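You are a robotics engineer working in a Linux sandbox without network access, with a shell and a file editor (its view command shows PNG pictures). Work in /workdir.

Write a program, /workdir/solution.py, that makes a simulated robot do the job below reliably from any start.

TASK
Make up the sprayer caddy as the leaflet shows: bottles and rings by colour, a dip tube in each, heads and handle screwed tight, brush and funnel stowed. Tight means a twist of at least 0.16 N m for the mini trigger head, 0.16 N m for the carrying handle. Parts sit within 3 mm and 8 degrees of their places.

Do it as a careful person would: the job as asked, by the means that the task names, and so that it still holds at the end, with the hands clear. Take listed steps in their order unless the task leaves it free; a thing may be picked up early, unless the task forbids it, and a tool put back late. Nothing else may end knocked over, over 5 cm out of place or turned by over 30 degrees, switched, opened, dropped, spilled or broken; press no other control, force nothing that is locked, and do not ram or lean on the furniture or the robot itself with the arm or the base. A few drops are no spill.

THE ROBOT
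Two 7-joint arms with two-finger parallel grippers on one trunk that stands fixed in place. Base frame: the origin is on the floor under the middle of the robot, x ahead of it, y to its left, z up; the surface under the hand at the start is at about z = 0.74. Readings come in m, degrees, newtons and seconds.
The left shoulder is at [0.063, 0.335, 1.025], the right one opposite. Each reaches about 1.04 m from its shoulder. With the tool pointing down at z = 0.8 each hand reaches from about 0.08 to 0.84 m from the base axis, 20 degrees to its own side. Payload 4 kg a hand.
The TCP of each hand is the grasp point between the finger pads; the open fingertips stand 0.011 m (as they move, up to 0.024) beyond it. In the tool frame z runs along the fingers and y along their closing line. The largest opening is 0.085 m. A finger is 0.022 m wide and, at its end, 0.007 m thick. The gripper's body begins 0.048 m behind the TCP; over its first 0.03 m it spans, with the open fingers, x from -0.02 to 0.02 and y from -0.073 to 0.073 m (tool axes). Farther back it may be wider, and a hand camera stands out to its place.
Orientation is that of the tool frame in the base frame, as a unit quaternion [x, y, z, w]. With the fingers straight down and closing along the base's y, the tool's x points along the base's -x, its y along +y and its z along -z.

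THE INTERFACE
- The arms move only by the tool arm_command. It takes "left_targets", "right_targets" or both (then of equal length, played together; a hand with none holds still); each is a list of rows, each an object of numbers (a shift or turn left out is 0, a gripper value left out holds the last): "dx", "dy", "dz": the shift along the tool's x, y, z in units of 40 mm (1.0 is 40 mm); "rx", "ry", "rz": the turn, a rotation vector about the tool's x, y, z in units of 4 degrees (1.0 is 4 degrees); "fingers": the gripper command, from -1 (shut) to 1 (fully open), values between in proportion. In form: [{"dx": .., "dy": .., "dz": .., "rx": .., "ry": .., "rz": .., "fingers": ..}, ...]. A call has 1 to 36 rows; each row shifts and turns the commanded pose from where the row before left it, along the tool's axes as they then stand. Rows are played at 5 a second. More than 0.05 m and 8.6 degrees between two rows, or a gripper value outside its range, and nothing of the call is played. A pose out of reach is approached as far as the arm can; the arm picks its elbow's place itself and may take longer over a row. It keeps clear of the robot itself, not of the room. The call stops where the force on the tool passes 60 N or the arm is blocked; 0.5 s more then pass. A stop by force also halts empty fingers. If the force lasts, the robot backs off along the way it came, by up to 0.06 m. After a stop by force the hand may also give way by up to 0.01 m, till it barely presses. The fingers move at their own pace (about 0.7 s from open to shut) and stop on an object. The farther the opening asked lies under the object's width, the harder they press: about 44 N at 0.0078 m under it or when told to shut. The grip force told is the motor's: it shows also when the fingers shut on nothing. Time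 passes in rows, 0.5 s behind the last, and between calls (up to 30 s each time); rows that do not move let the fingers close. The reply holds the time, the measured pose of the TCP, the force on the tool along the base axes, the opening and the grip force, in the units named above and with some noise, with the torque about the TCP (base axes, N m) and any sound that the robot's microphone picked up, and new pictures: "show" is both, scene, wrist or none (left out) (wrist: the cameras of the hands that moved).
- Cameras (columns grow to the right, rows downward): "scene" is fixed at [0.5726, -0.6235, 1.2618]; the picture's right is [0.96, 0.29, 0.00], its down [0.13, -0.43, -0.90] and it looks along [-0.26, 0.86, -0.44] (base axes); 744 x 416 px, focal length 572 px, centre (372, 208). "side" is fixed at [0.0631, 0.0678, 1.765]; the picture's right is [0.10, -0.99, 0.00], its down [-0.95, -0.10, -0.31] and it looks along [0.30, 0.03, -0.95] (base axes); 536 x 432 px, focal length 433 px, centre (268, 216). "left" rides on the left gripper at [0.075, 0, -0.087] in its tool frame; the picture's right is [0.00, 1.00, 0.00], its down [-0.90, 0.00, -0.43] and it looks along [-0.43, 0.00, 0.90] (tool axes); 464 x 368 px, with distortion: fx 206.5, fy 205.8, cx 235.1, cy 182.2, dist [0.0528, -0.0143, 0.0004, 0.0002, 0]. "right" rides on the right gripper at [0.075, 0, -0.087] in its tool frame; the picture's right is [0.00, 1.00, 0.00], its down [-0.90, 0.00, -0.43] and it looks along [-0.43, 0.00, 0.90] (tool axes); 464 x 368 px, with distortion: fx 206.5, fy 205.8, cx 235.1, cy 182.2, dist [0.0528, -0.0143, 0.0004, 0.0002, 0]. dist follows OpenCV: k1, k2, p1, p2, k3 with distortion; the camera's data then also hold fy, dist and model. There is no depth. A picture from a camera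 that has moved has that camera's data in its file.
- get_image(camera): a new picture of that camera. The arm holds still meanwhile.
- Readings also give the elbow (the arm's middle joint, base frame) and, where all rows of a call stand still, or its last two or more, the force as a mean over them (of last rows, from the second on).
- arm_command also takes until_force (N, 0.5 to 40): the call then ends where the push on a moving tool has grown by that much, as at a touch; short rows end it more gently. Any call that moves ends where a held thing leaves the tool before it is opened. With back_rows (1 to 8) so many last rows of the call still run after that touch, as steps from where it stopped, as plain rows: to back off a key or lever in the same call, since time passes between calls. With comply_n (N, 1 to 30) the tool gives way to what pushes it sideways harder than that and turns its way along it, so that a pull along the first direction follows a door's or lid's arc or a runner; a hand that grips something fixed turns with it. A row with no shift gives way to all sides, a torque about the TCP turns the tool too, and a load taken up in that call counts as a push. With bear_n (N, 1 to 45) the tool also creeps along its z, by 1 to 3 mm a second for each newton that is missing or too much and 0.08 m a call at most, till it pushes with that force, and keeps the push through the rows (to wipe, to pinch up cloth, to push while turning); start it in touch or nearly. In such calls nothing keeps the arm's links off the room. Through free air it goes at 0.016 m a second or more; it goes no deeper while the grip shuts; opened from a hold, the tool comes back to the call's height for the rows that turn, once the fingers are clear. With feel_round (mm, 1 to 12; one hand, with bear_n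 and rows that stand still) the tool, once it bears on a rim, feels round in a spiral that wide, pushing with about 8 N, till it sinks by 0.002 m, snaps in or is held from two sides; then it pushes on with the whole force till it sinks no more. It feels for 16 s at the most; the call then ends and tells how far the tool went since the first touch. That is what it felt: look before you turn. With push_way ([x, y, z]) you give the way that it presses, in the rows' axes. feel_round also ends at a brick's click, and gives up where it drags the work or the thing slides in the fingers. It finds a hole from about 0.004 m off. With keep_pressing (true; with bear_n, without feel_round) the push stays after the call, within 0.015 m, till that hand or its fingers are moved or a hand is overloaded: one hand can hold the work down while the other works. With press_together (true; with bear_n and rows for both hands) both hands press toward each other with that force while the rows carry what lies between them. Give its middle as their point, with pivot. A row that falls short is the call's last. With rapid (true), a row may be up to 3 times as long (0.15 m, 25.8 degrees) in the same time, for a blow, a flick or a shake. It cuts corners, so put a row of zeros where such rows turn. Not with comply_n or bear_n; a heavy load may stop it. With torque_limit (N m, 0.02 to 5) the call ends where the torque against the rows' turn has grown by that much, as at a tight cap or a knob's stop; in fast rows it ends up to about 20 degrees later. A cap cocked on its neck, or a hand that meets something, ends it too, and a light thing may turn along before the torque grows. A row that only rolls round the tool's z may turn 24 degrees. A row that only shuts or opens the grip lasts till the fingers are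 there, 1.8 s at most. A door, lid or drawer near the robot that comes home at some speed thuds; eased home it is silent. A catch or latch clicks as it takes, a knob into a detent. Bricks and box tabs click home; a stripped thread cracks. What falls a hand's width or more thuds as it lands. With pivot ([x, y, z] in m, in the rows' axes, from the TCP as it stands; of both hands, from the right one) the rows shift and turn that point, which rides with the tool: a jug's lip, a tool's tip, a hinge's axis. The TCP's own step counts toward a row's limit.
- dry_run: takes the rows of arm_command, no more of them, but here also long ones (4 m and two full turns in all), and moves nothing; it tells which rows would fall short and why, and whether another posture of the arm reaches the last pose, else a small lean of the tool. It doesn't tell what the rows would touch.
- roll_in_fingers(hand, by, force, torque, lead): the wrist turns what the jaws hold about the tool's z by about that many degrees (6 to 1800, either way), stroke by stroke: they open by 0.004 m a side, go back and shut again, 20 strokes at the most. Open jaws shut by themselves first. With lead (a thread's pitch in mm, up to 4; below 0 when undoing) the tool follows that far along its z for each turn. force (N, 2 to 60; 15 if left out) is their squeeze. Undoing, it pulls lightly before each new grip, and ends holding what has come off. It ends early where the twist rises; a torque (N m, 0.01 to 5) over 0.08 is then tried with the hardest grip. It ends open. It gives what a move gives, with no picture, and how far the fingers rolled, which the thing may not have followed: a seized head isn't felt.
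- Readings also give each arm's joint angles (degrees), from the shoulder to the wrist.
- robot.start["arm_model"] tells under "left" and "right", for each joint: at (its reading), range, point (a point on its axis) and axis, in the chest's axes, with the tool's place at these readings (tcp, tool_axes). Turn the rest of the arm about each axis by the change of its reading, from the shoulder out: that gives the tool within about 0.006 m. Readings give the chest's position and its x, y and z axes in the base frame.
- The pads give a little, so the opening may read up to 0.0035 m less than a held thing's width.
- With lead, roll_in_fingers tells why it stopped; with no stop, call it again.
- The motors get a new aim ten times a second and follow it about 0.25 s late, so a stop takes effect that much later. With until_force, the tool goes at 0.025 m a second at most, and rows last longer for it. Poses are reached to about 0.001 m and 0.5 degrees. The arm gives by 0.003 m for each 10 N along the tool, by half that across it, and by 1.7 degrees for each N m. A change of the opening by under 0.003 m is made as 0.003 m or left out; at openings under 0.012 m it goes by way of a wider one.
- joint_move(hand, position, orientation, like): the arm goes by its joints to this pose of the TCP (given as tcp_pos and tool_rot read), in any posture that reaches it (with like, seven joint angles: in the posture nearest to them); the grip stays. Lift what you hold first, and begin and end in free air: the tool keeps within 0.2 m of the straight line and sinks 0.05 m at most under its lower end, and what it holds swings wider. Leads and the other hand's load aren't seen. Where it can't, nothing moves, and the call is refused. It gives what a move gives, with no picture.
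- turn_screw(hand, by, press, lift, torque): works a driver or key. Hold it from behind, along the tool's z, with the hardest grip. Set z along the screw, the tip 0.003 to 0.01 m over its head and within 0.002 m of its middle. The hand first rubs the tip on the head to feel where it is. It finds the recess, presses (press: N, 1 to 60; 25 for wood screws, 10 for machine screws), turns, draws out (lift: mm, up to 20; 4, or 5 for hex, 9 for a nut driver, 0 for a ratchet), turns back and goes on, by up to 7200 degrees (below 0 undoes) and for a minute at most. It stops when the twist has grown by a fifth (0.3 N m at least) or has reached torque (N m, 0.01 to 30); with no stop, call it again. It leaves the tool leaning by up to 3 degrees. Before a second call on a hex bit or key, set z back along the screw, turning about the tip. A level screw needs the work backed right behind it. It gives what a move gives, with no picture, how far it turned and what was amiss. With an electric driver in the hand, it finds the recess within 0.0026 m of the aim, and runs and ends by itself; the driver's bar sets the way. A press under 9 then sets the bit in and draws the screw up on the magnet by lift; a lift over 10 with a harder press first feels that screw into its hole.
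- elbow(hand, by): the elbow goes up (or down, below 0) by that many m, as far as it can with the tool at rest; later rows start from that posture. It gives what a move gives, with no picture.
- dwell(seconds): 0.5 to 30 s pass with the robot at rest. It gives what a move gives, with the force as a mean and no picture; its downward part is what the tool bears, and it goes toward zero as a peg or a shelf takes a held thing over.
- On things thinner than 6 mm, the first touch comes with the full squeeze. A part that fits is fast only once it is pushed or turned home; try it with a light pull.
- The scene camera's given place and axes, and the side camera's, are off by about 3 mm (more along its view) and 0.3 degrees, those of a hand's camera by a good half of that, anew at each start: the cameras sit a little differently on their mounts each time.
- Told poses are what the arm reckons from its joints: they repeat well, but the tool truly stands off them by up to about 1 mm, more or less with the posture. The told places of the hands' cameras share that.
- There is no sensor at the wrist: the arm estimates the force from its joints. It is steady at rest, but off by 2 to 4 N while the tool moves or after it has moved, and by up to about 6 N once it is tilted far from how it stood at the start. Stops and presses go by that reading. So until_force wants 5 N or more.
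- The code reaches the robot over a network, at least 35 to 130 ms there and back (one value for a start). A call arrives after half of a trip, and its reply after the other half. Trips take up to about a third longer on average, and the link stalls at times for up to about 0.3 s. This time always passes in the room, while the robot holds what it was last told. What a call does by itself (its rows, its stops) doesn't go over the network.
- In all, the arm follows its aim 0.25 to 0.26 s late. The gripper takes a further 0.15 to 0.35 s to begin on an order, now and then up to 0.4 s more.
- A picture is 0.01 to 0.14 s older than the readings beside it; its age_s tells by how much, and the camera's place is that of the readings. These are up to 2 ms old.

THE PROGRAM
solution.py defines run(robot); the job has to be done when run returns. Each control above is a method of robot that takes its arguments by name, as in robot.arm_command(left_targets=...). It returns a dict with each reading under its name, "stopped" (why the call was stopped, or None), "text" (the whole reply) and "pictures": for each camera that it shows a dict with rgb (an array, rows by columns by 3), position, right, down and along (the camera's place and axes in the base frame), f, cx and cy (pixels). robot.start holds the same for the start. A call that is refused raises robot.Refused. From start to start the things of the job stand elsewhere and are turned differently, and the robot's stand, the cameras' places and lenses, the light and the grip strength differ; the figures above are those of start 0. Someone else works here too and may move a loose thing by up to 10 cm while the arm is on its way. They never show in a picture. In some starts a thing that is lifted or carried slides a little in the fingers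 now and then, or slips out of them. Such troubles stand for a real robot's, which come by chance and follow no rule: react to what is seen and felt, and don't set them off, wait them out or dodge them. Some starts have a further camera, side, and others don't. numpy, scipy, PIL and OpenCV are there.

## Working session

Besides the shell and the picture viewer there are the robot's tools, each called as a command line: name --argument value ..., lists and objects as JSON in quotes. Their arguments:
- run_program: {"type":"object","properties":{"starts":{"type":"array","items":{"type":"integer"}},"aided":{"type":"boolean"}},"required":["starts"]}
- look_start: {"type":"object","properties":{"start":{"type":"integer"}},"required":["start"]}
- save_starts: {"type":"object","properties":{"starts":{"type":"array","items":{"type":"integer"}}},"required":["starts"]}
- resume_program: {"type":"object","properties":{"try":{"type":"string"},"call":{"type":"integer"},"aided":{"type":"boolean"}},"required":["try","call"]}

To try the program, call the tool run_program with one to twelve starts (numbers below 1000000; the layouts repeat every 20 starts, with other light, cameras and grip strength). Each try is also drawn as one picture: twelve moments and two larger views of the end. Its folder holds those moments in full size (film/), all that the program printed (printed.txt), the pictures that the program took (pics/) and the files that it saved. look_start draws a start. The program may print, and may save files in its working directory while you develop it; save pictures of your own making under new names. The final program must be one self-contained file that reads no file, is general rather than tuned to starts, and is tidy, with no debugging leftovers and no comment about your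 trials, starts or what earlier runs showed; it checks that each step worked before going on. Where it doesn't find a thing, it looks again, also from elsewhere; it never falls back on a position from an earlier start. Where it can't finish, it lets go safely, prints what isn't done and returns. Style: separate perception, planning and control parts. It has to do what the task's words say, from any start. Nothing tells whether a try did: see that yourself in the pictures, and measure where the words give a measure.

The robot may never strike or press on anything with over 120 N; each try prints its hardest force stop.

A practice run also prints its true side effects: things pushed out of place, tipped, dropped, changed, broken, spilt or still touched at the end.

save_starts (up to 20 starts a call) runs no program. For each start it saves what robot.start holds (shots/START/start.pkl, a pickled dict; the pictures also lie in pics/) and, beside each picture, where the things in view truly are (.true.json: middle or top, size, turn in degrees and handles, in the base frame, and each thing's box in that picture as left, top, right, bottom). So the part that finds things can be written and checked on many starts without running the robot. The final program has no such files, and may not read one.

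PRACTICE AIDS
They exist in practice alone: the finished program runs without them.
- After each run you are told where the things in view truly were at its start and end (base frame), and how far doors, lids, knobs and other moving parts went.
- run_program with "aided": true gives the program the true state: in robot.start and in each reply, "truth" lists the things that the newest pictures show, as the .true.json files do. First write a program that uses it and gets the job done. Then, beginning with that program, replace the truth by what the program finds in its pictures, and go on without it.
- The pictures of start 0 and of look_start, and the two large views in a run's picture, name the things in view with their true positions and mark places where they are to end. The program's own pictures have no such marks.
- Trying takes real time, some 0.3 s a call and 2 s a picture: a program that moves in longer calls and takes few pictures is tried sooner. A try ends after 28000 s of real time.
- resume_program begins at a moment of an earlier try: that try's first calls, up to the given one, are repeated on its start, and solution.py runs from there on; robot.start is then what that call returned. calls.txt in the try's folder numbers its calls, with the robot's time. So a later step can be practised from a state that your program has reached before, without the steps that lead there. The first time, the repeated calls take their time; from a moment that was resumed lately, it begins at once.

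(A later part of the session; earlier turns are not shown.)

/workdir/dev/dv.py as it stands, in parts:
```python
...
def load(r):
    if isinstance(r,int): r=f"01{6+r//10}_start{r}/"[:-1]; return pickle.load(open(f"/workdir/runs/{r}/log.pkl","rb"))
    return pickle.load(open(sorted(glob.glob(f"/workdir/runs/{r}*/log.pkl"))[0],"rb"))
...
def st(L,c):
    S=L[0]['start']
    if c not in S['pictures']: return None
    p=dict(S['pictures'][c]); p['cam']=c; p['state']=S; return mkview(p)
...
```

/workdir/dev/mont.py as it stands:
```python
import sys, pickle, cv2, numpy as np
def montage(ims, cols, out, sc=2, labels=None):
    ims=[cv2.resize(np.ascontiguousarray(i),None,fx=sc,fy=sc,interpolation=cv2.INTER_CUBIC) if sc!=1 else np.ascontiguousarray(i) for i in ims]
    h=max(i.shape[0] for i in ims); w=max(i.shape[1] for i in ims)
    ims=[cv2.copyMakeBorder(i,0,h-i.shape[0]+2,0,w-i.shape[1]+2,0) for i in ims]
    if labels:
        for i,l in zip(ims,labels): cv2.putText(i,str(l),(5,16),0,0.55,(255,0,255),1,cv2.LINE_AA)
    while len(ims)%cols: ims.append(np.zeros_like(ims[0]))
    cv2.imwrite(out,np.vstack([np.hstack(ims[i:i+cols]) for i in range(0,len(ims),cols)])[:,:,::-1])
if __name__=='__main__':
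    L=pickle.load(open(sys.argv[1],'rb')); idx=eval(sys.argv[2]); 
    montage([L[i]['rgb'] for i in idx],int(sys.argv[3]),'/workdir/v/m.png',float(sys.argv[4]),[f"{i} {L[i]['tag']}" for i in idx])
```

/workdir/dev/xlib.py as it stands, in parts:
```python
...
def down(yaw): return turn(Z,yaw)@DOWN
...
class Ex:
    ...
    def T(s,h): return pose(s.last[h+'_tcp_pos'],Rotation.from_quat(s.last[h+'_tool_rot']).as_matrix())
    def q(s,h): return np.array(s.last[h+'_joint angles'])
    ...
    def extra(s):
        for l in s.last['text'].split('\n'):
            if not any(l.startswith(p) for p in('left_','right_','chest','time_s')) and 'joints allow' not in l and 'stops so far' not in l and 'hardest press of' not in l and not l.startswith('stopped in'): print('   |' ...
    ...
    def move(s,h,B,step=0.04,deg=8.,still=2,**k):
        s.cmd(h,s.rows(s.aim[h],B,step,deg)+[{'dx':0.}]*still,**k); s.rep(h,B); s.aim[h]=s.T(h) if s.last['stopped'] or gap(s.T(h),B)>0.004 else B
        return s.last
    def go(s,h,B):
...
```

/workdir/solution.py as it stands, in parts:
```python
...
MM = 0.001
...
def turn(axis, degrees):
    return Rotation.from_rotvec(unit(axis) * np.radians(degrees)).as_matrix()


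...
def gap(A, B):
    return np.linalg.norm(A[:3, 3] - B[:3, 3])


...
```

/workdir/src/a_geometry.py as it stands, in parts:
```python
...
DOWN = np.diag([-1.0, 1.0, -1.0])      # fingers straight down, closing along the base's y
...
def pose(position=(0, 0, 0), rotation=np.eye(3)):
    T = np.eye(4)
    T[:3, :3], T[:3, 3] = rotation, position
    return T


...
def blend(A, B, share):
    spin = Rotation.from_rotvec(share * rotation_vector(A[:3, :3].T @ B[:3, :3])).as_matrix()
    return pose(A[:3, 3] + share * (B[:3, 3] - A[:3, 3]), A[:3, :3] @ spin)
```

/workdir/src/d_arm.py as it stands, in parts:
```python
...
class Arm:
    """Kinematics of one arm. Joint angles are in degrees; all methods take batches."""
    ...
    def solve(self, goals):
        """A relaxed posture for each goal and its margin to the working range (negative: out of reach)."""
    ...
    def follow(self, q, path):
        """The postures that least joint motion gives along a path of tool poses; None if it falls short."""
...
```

View /workdir/v/m.png

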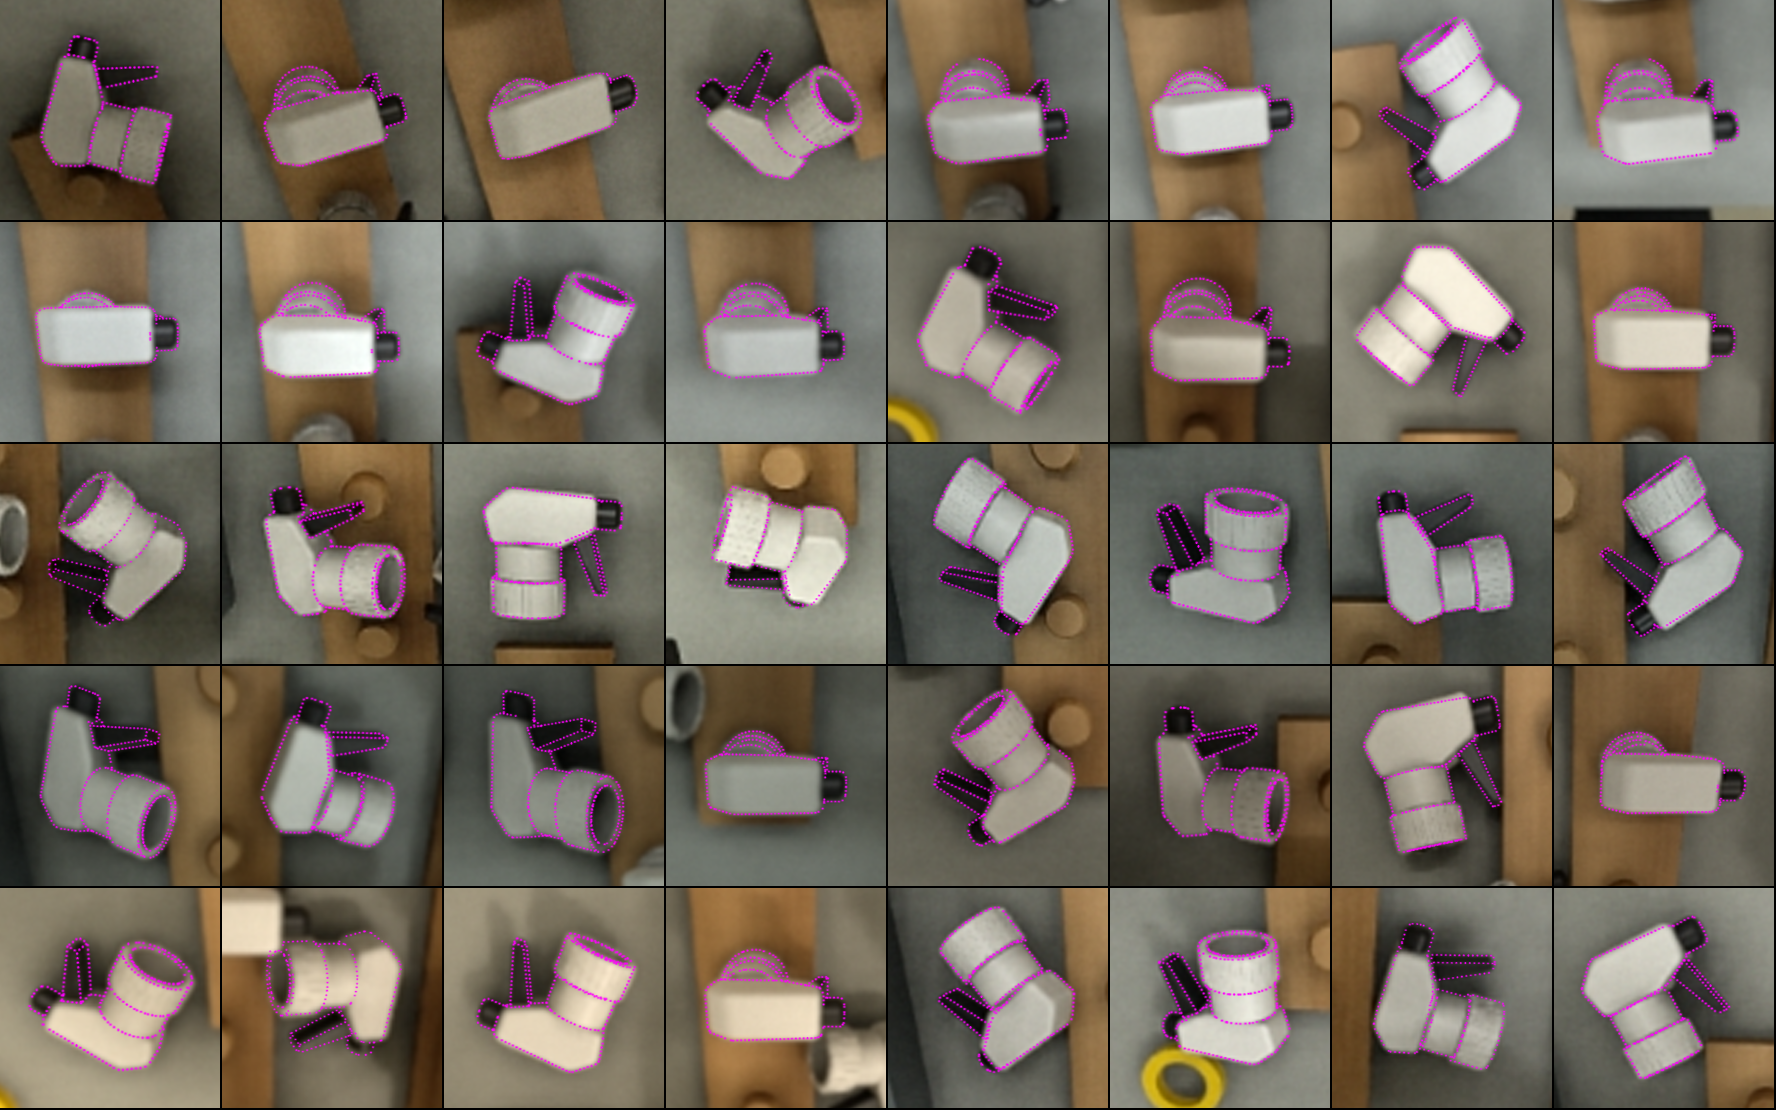

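```bash
cd /workdir/dev; grep -l -E "STOP|leant" ../runs/01[567]*/out.txt; for f in $(grep -l -E "STOP|leant" ../runs/01[567]*/out.txt | head -3); do grep -E -B1 -A3 "STOP|leant" $f | head -12 | cut -c1-330; done; cat > t0.py <<'EOF'
from dv import *
S=load(0)[0]['start']
for h in ('left','right'):
    m=S['arm_model'][h]; print(h,m['range']); a=Arm(m,S); print(a.upper_arm,a.forearm,a.wrist_to_tcp); print(a.points)
for s in range(20):
    S=load(s)[0]['start']; print(s,S['left_tcp_pos'],S['left_elbow'],np.round(S['left_joint angles'])[[0,2,6]],S['right_tcp_pos'],np.round(S['right_joint angles'])[[0,2,6]],Arm(S['arm_model']['left'],S).shoulder)
t=time.time(); a.solve(np.array([pose([.5,0,.9],DOWN)]*1000)); print(time.time()-t)
EOF
python3 t0.py
```

```text
../runs/016_start2/out.txt
../runs/016_start6/out.txt
../runs/017_start17/out.txt
pic 10 left close
   | the left upper arm leant on something, up to 14 N
left t 33.8 [0.5211 0.4211 0.887 ] err [1.1 1.1 2. ] 0.2 F [0.2, -1.2, -0.5] M [0.21, -0.04, 0.06] w 0.0852 0.1
pic 11 left close
   | the left upper arm leant on something, up to 20 N
left t 36.0 [0.4009 0.4195 1.0203] err [ 0.9 -0.5  0.3] 0.11 F [1.0, -2.0, 0.0] M [0.29, 0.06, 0.01] w 0.0852 0.0
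right t 38.0 [ 0.5101 -0.0195  0.9993] err [ 0.1  0.5 -0.7] 0.18 F [-1.6, -1.1, 0.2] M [0.23, -0.36, -0.05] w 0.0852 0.1
pic 12 right survey
pic 10 left close
STOP stopped in row 8 (left hand): the arm was blocked (upper arm on something outside); the commanded pose is now the measured one
   | the left upper arm leant on something, up to 94 N
left t 31.0 [0.5139 0.4052 0.8998] err [ -6.1 -14.8  14.8] 1.74 F [-3.1, -1.1, -3.6] M [0.14, -0.2, 0.08] w 0.0848 0.1
pic 11 left close
   | the left upper arm leant on something, up to 38 N
left t 33.0 [0.4007 0.4168 1.0195] err [ 0.7 -3.2 -0.5] 0.9 F [4.4, -6.9, -2.4] M [-0.03, 0.29, -0.31] w 0.0835 0.1
right t 35.0 [ 0.5099 -0.0201  1.0002] err [-0.1 -0.1  0.2] 0.18 F [-0.7, -1.0, 1.8] M [0.06, -0.14, 0.13] w 0.0851 0.1
pic 12 right survey
pic 10 left close
STOP stopped in row 9 (left hand): the arm was blocked (upper arm on something outside); the commanded pose is now the measured one
   | the left upper arm leant on something, up to 65 N
left t 33.8 [0.5262 0.4166 0.9009] err [ 6.2 -3.4 15.9] 2.3 F [0.4, 0.7, -0.4] M [-0.17, 0.03, -0.05] w 0.0853 0.1
pic 11 left close
left t 35.8 [0.4    0.4165 1.0202] err [ 0.  -3.5  0.2] 0.47 F [2.8, -5.0, -3.1] M [0.12, -0.06, -0.21] w 0.0842 0.1
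left [[-175.0, 175.0], [-126.0, 126.0], [-175.0, 175.0], [2.0, 145.0], [-175.0, 175.0], [-117.0, 117.0], [-175.0, 175.0]]
0.42081166808918213 0.314362799962082 0.3095008077533887
[[0.06  0.33  0.896]
 [0.063 0.335 1.025]
 [0.15  0.294 1.212]
 [0.238 0.241 1.396]
 [0.412 0.343 1.342]
 [0.499 0.397 1.317]
 [0.499 0.397 1.149]]
right [[-175.0, 175.0], [-126.0, 126.0], [-175.0, 175.0], [2.0, 145.0], [-175.0, 175.0], [-117.0, 117.0], [-175.0, 175.0]]
0.4207838518764712 0.3145187275823174 0.3095000161550883
[[ 0.06  -0.33   0.896]
 [ 0.064 -0.334  1.025]
 [ 0.119 -0.289  1.223]
 [ 0.165 -0.236  1.421]
 [ 0.303 -0.084  1.386]
 [ 0.376 -0.009  1.368]
 [ 0.376 -0.009  1.2  ]]
0 [0.4989, 0.3977, 1.0072] [0.2381, 0.2411, 1.3959] [  29.   58. -148.] [0.3759, -0.0089, 1.0583] [ 44.  -2. 134.] [0.063 0.335 1.025]
1 [0.4813, 0.4011, 1.0144] [0.2162, 0.256, 1.409] [  28.   55. -150.] [0.4551, -0.0667, 1.0681] [ 23. -16. 141.] [0.062 0.335 1.025]
2 [0.5211, 0.2473, 1.0298] [0.294, 0.4651, 1.3471] [-28. -74. 137.] [0.4486, -0.1014, 1.0745] [ 13. -26. 141.] [0.057 0.335 1.025]
3 [0.5378, 0.3152, 1.0052] [0.248, 0.214, 1.3831] [  34.   53. -160.] [0.3741, -0.0424, 1.0927] [ 43.   1. 138.] [0.063 0.335 1.025]
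4 [0.4652, 0.2815, 1.0968] [0.1612, 0.3589, 1.4321] [-13. -26. 167.] [0.4514, -0.087, 1.0928] [ 16. -25. 140.] [0.059 0.335 1.025]
5 [0.4603, 0.2886, 1.0672] [0.1649, 0.383, 1.4291] [-23. -39. 163.] [0.4415, -0.1291, 1.0414] [  0. -39. 139.] [0.058 0.335 1.025]
6 [0.4807, 0.2542, 1.0727] [0.2078, 0.408, 1.411] [-25. -54. 152.] [0.4515, -0.0873, 1.045] [ 16. -23. 140.] [0.058 0.335 1.025]
7 [0.5222, 0.3478, 1.0694] [0.2409, 0.2078, 1.385] [  36.   67. -153.] [0.4337, -0.1513, 1.0898] [ -3. -40. 143.] [0.063 0.334 1.025]
8 [0.4955, 0.2228, 1.035] [0.226, 0.3701, 1.41] [-11. -38. 152.] [0.4388, -0.1374, 1.0862] [  3. -34. 144.] [0.059 0.335 1.025]
9 [0.4986, 0.2162, 1.0326] [0.2279, 0.3619, 1.4089] [ -8. -35. 153.] [0.4982, -0.218, 1.0265] [-22. -62. 140.] [0.059 0.335 1.025]
10 [0.4639, 0.2834, 1.07] [0.1621, 0.3559, 1.4321] [-11. -23. 168.] [0.4328, -0.1555, 1.0847] [ -6. -44. 143.] [0.059 0.335 1.025]
11 [0.4626, 0.2859, 1.0529] [0.169, 0.1801, 1.4019] [  57.   76. -159.] [0.4411, -0.1322, 1.0417] [  2. -37. 141.] [0.064 0.333 1.025]
12 [0.4905, 0.2332, 1.0669] [0.1999, 0.3472, 1.4211] [ -4. -24. 160.] [0.4332, -0.1545, 1.0609] [ -6. -43. 142.] [0.06  0.335 1.025]
13 [0.4815, 0.2519, 1.0748] [0.1841, 0.3459, 1.4269] [ -4. -21. 164.] [0.4967, -0.2213, 1.0469] [-23. -63. 141.] [0.06  0.335 1.025]
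14 [0.4877, 0.2387, 1.0119] [0.2199, 0.3791, 1.4111] [-15. -39. 154.] [0.4435, -0.1205, 1.0821] [  6. -32. 142.] [0.058 0.335 1.025]
15 [0.4713, 0.2705, 1.0317] [0.1868, 0.3779, 1.4231] [-18. -36. 160.] [0.4291, -0.165, 1.0933] [ -9. -45. 144.] [0.058 0.335 1.025]
16 [0.5446, 0.4225, 0.9991] [0.2911, 0.247, 1.367] [  22.   57. -144.] [0.4574, -0.0497, 0.9933] [ 24. -18. 138.] [0.062 0.335 1.025]
17 [0.5045, 0.202, 1.0438] [0.257, 0.392, 1.3919] [-15. -52. 144.] [0.5079, -0.194, 1.003] [-13. -49. 142.] [0.059 0.335 1.025]
18 [0.4925, 0.2304, 1.0378] [0.213, 0.357, 1.416] [ -8. -30. 157.] [0.4501, -0.0983, 1.0627] [ 15. -23. 142.] [0.059 0.335 1.025]
19 [0.4885, 0.3932, 1.0795] [0.2109, 0.246, 1.4081] [  32.   62. -151.] [0.4527, -0.0814, 1.0254] [ 13. -30. 137.] [0.063 0.335 1.024]
0.06018257141113281
```

```bash
cd /workdir/dev; cat > t0.py <<'EOF'
from dv import *
def TT(st,h): return pose(st[h+'_tcp_pos'],Rotation.from_quat(st[h+'_tool_rot']).as_matrix())
for s in (2,6,17,5,9):
    L=load(s); S=L[0]['start']; a=Arm(S['arm_model']['left'],S)
    print(s,[ (L[i]['state']['left_elbow'][1], round(L[i]['state']['left_joint angles'][2])) for i in (1,3,5,6,9,10,11)])
for s in (2,6,17):
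  L=load(s); S=L[0]['start']
  for h,seq in (('left',(1,3,5,6,9,10,11)),('right',(2,4,12,13,16,17,18,19))):
    a=Arm(S['arm_model'][h],S)
    for i,j in zip(seq,seq[1:]):
        A,B=L[i]['state'],L[j]['state']; q=np.array(A[h+'_joint angles']); qb=np.array(B[h+'_joint angles'])
        f=a.follow(q,[blend(TT(A,h),TT(B,h),k/20) for k in range(1,21)])
        if s==6: print(h,i,j,q.round(),qb.round(),None if f is None else (f[-1]-qb).round())
EOF
python3 t0.py
```

```text
2 [(0.37, -36), (0.3821, -39), (0.3499, -39), (0.3591, -46), (0.335, -36), (0.3789, -44), (0.4742, -36)]
6 [(0.3549, -17), (0.3569, -17), (0.335, -24), (0.3421, -30), (0.2851, -26), (0.353, -30), (0.4261, -24)]
17 [(0.3522, -15), (0.3539, -14), (0.335, -22), (0.3361, -25), (0.2769, -22), (0.349, -28), (0.4172, -18)]
5 [(0.35, -9), (0.351, -9), (0.33, -18), (0.3319, -20), (0.264, -20), (0.3407, -22), (0.418, -17)]
9 [(0.3451, -1), (0.3459, -1), (0.326, -12), (0.3269, -14), (0.2601, -14), (0.3291, -13), (0.399, -9)]
left 1 3 [-31.   6. -17. 106.   2.  69.  13.] [-32.   6. -17. 115.  -6.  35.  18.] [-1.  0. -1. -0.  0.  0. -0.]
left 3 5 [-32.   6. -17. 115.  -6.  35.  18.] [  1.   8. -24. 113.  22.  38. -38.] [-1.  0. -1. -0.  0.  0. -0.]
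left 5 6 [  1.   8. -24. 113.  22.  38. -38.] [ -6.   8. -30. 104.   4.  68. -25.] [ 3. -0.  3.  0. -0. -0.  0.]
left 6 9 [ -6.   8. -30. 104.   4.  68. -25.] [ 14.  31. -26. 101.  17.  52. -47.] [-1.  0. -1. -0.  0.  0. -0.]
left 9 10 [ 14.  31. -26. 101.  17.  52. -47.] [ -9.  15. -30. 127.  11.  41. -28.] [ 1. -0.  1.  0. -0. -0.  0.]
left 10 11 [ -9.  15. -30. 127.  11.  41. -28.] [-25.  31. -24.  97.  16.  54.  -4.] [ 0. -0.  0.  0. -0.  0. -0.]
right 2 4 [ 22.   5.   4. 106.  -0.  69. -18.] [ 23.   9.   5. 111.  12.  36. -26.] [ 0. -0.  0.  0. -0. -0.  0.]
right 4 12 [ 23.   9.   5. 111.  12.  36. -26.] [ 46.  22.   3.  93.  22.  48. -56.] [ 0. -0.  0.  0. -0. -0.  0.]
right 12 13 [ 46.  22.   3.  93.  22.  48. -56.] [ 41.  20.  -5.  87.   2.  73. -46.] [ 0. -0.  0.  0.  0. -0.  0.]
right 13 16 [ 41.  20.  -5.  87.   2.  73. -46.] [ 39.  19.  -5. 118.   2.  44. -45.] [ 0.  0.  0.  0. -0. -0.  0.]
right 16 17 [ 39.  19.  -5. 118.   2.  44. -45.] [ 30.  29.  -3. 100.   2.  51. -34.] [-0.  0.  0.  0. -0. -0.  0.]
right 17 18 [ 30.  29.  -3. 100.   2.  51. -34.] [ 25.  40.  -2.  80.   2.  61. -27.] [-0. -0. -0.  0.  0. -0. -0.]
right 18 19 [ 25.  40.  -2.  80.   2.  61. -27.] [ 15.  15.  -3. 120.   1.  45. -19.] [-0. -0.  0. -0. -0. -0.  0.]
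```

```bash
cd /workdir && cat > dev/mk.py <<'EOF'
import sys,glob
parts=[open(f).read().strip('\n') for f in sorted(glob.glob('/workdir/src/*.py'))]+[open('/workdir/dev/'+f).read() for f in sys.argv[1:]]
open('/workdir/solution.py','w').write('\n\n\n'.join(parts)+'\n')
EOF
cat > dev/x8.py <<'EOF'
def main(x,robot):
    def tool(px,py,pz,yaw=180,pitch=0): return pose([px,py,pz],turn(Y,-pitch)@down(yaw))
    def el(h,by):
        t=time.time(); t0=x.last['time_s']; x.last=robot.elbow(hand=h,by=by); print('elbow',by,x.q(h).round(),x.last[h+'_elbow'],'dt',round(x.last['time_s']-t0,1),round(time.time()-t,1)); x.extra()
    def jm(h,B):
        q,m=x.arm[h].solve(B); t=time.time(); t0=x.last['time_s']
        try: x.last=robot.joint_move(hand=h,position=B[:3,3].tolist(),orientation=Rotation.from_matrix(B[:3,:3]).as_quat().tolist(),like=q[0].tolist())
        except robot.Refused as e: print('refused',e)
        print('jm',q[0].round(),x.q(h).round(),'dt',round(x.last['time_s']-t0,1),round(time.time()-t,1),(gap(x.T(h),B)/MM).round(1)); x.extra(); x.aim[h]=B
    h='left'; print(x.q(h))
    x.go('right',tool(0.375,-0.25,1.02)); print(x.q('right')); el('right',0.3); el('right',0.3)
    jm(h,x.T(h))
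    jm(h,tool(0.45,0.22,1.02))
    jm(h,tool(0.45,0.22,1.02,0+40))
    jm(h,tool(0.45,0.22,1.02,220))
    t=time.time(); x.move(h,tool(0.45,0.22,1.02,130)); print(x.q(h),time.time()-t); el(h,0.3); el(h,0.3)
    x.move(h,tool(0.45,0.22,1.02,60)); print(x.q(h)); jm(h,x.aim[h])
    x.move(h,tool(0.6,0.15,0.95,180)); print(x.q(h)); el(h,0.3); el(h,0.3); el(h,-0.03)
    jm(h,tool(0.6,0.15,0.95,180))
    jm(h,tool(0.4,0.0,1.0,100,30))
EOF
python3 dev/mk.py xlib.py x8.py
```

```text
(no output)
```

run_program --starts '[2]' --aided true

```text
start 2: the program ran to its end; ended at 64 s after 18 calls; force stops 0; side effects: none; picture: runs/018_start2/film.png
truly, at the start (base frame, m): sprayer caddy middle [0.566, 0.142, 0.765], turned -79.0 degrees; blue square bottle middle [0.4, 0.456, 0.79], turned 164.0 degrees; blue neck ring middle [0.391, 0.126, 0.744], turned -143.0 degrees; dip tube middle [0.631, -0.158, 0.799], turned 88.0 degrees; red square bottle middle [0.41, 0.189, 0.79], turned 13.0 degrees; red neck ring middle [0.368, 0.352, 0.744], turned 9.0 degrees; dip tube middle [0.595, -0.156, 0.799], turned 88.0 degrees; yellow square bottle middle [0.507, 0.294, 0.79], turned -71.0 degrees; yellow neck ring middle [0.34, 0.062, 0.744], turned -150.0 degrees; dip tube middle [0.559, -0.155, 0.799], turned 88.0 degrees; green square bottle middle [0.491, 0.405, 0.79], turned 136.0 degrees; green neck ring middle [0.34, 0.19, 0.744], turned -21.0 degrees; dip tube middle [0.523, -0.154, 0.799], turned 88.0 degrees; neck brush middle [0.483, -0.153, 0.798], turned 88.0 degrees; mini funnel middle [0.395, -0.143, 0.772], turned -2.0 degrees; mini trigger head middle [0.62, -0.037, 0.761], turned -113.0 degrees
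truly, at the end (base frame, m): sprayer caddy middle [0.566, 0.142, 0.765], turned -79.0 degrees; blue square bottle middle [0.4, 0.456, 0.79], turned 164.0 degrees; blue neck ring middle [0.391, 0.126, 0.744], turned -143.0 degrees; dip tube middle [0.631, -0.158, 0.799], turned 88.0 degrees; red square bottle middle [0.41, 0.189, 0.79], turned 13.0 degrees; red neck ring middle [0.368, 0.352, 0.744], turned 9.0 degrees; dip tube middle [0.595, -0.156, 0.799], turned 88.0 degrees; yellow square bottle middle [0.507, 0.294, 0.79], turned -71.0 degrees; yellow neck ring middle [0.34, 0.062, 0.744], turned -150.0 degrees; dip tube middle [0.559, -0.155, 0.799], turned 88.0 degrees; green square bottle middle [0.491, 0.405, 0.79], turned 136.0 degrees; green neck ring middle [0.34, 0.19, 0.744], turned -21.0 degrees; dip tube middle [0.523, -0.154, 0.799], turned 88.0 degrees; neck brush middle [0.483, -0.153, 0.798], turned 88.0 degrees; mini funnel middle [0.395, -0.143, 0.772], turned -2.0 degrees; mini trigger head middle [0.62, -0.037, 0.761], turned -113.0 degrees
[-27.9  40.9 -73.8  79.2  38.9  87.8 137.1]
right t 5.8 [ 0.3747 -0.2494  1.0193] err [-0.3  0.6 -0.7] 0.16 F [-1.4, 0.4, 0.9] M [0.03, -0.15, -0.02] w 0.0852 0.1
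[ 14.9   4.5   0.8 107.    0.   68.7 -14.2]
elbow 0.3 [ 15.   4.   1. 107.   0.  69. -14.] [0.0939, -0.327, 1.4441] dt 1.0 1.6
   | right hand out of reach, approached as far as the arm can: row 1
elbow 0.3 [ 15.   4.   1. 107.   0.  69. -14.] [0.0939, -0.327, 1.4441] dt 0.9 1.0
   | right hand out of reach, approached as far as the arm can: row 1
jm [ 10.  23.   0.  81.  -0.  76. 170.] [  8.  23.  -2.  81.   1.  76. 169.] dt 4.0 4.2 0.3
jm [ 16.  15.   0.  94.  -0.  71. -16.] [ 16.  15.  -0.  94.   0.  71. -16.] dt 10.0 10.5 0.4
jm [ 16.  15.   0.  94.  -0.  71. 124.] [ 14.  15.  -2.  94.   0.  71. 124.] dt 7.8 8.0 0.5
jm [ 16.  15.   0.  94.  -0.  71. -56.] [ 16.  15.   1.  94.  -0.  71. -55.] dt 9.9 10.0 0.3
left t 42.8 [0.45   0.2203 1.0202] err [0.  0.3 0.2] 0.15 F [-2.0, 0.5, -0.8] M [0.01, -0.22, 0.0] w 0.0852 0.1
[  5.4  15.5 -13.3  93.7   3.8  71.2  30.5] 3.906252145767212
elbow 0.3 [  5.  16. -13.  94.   4.  71.  30.] [0.1711, 0.325, 1.4308] dt 0.9 0.9
   | left hand out of reach, approached as far as the arm can: row 1
elbow 0.3 [  5.  16. -13.  94.   4.  71.  30.] [0.1711, 0.325, 1.4308] dt 0.9 1.0
   | left hand out of reach, approached as far as the arm can: row 1
left t 47.4 [0.4497 0.2203 1.0199] err [-0.3  0.3 -0.1] 0.16 F [-0.5, -1.1, 0.0] M [0.26, -0.14, -0.01] w 0.0852 0.2
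[ -3.9  16.8 -25.7  93.5   7.5  71.5  96.6]
jm [ 16.  15.   0.  94.  -0.  71. 104.] [ 15.  15.  -1.  94.   0.  71. 104.] dt 2.0 1.9 0.5
left t 53.6 [0.5998 0.1495 0.9496] err [-0.2 -0.5 -0.4] 0.26 F [0.6, -0.8, 0.5] M [0.19, 0.03, 0.11] w 0.0852 0.1
[ 30.2  40.4  23.2  67.8 -15.1  74.7  -8.1]
elbow 0.3 [ 23.  40.   8.  67.  -5.  73. -15.] [0.3102, 0.2321, 1.349] dt 1.4 1.9
   | left hand out of reach, approached as far as the arm can: row 1
elbow 0.3 [ 23.  40.   8.  67.  -5.  74. -15.] [0.3098, 0.2311, 1.349] dt 0.9 0.9
   | left hand out of reach, approached as far as the arm can: row 1
elbow -0.03 [ 40.  44.  45.  68. -30.  79.   2.] [0.292, 0.1439, 1.3229] dt 2.1 2.0
jm [ 18.  40.  -0.  67.   0.  73. -18.] [ 18.  40.   0.  67.   0.  74. -18.] dt 2.9 3.0 0.4
jm [ 60.  15.   0. 106.  35.  49.  -2.] [ 60.  15.   0. 106.  35.  49.  -2.] dt 2.6 3.4 0.1
```

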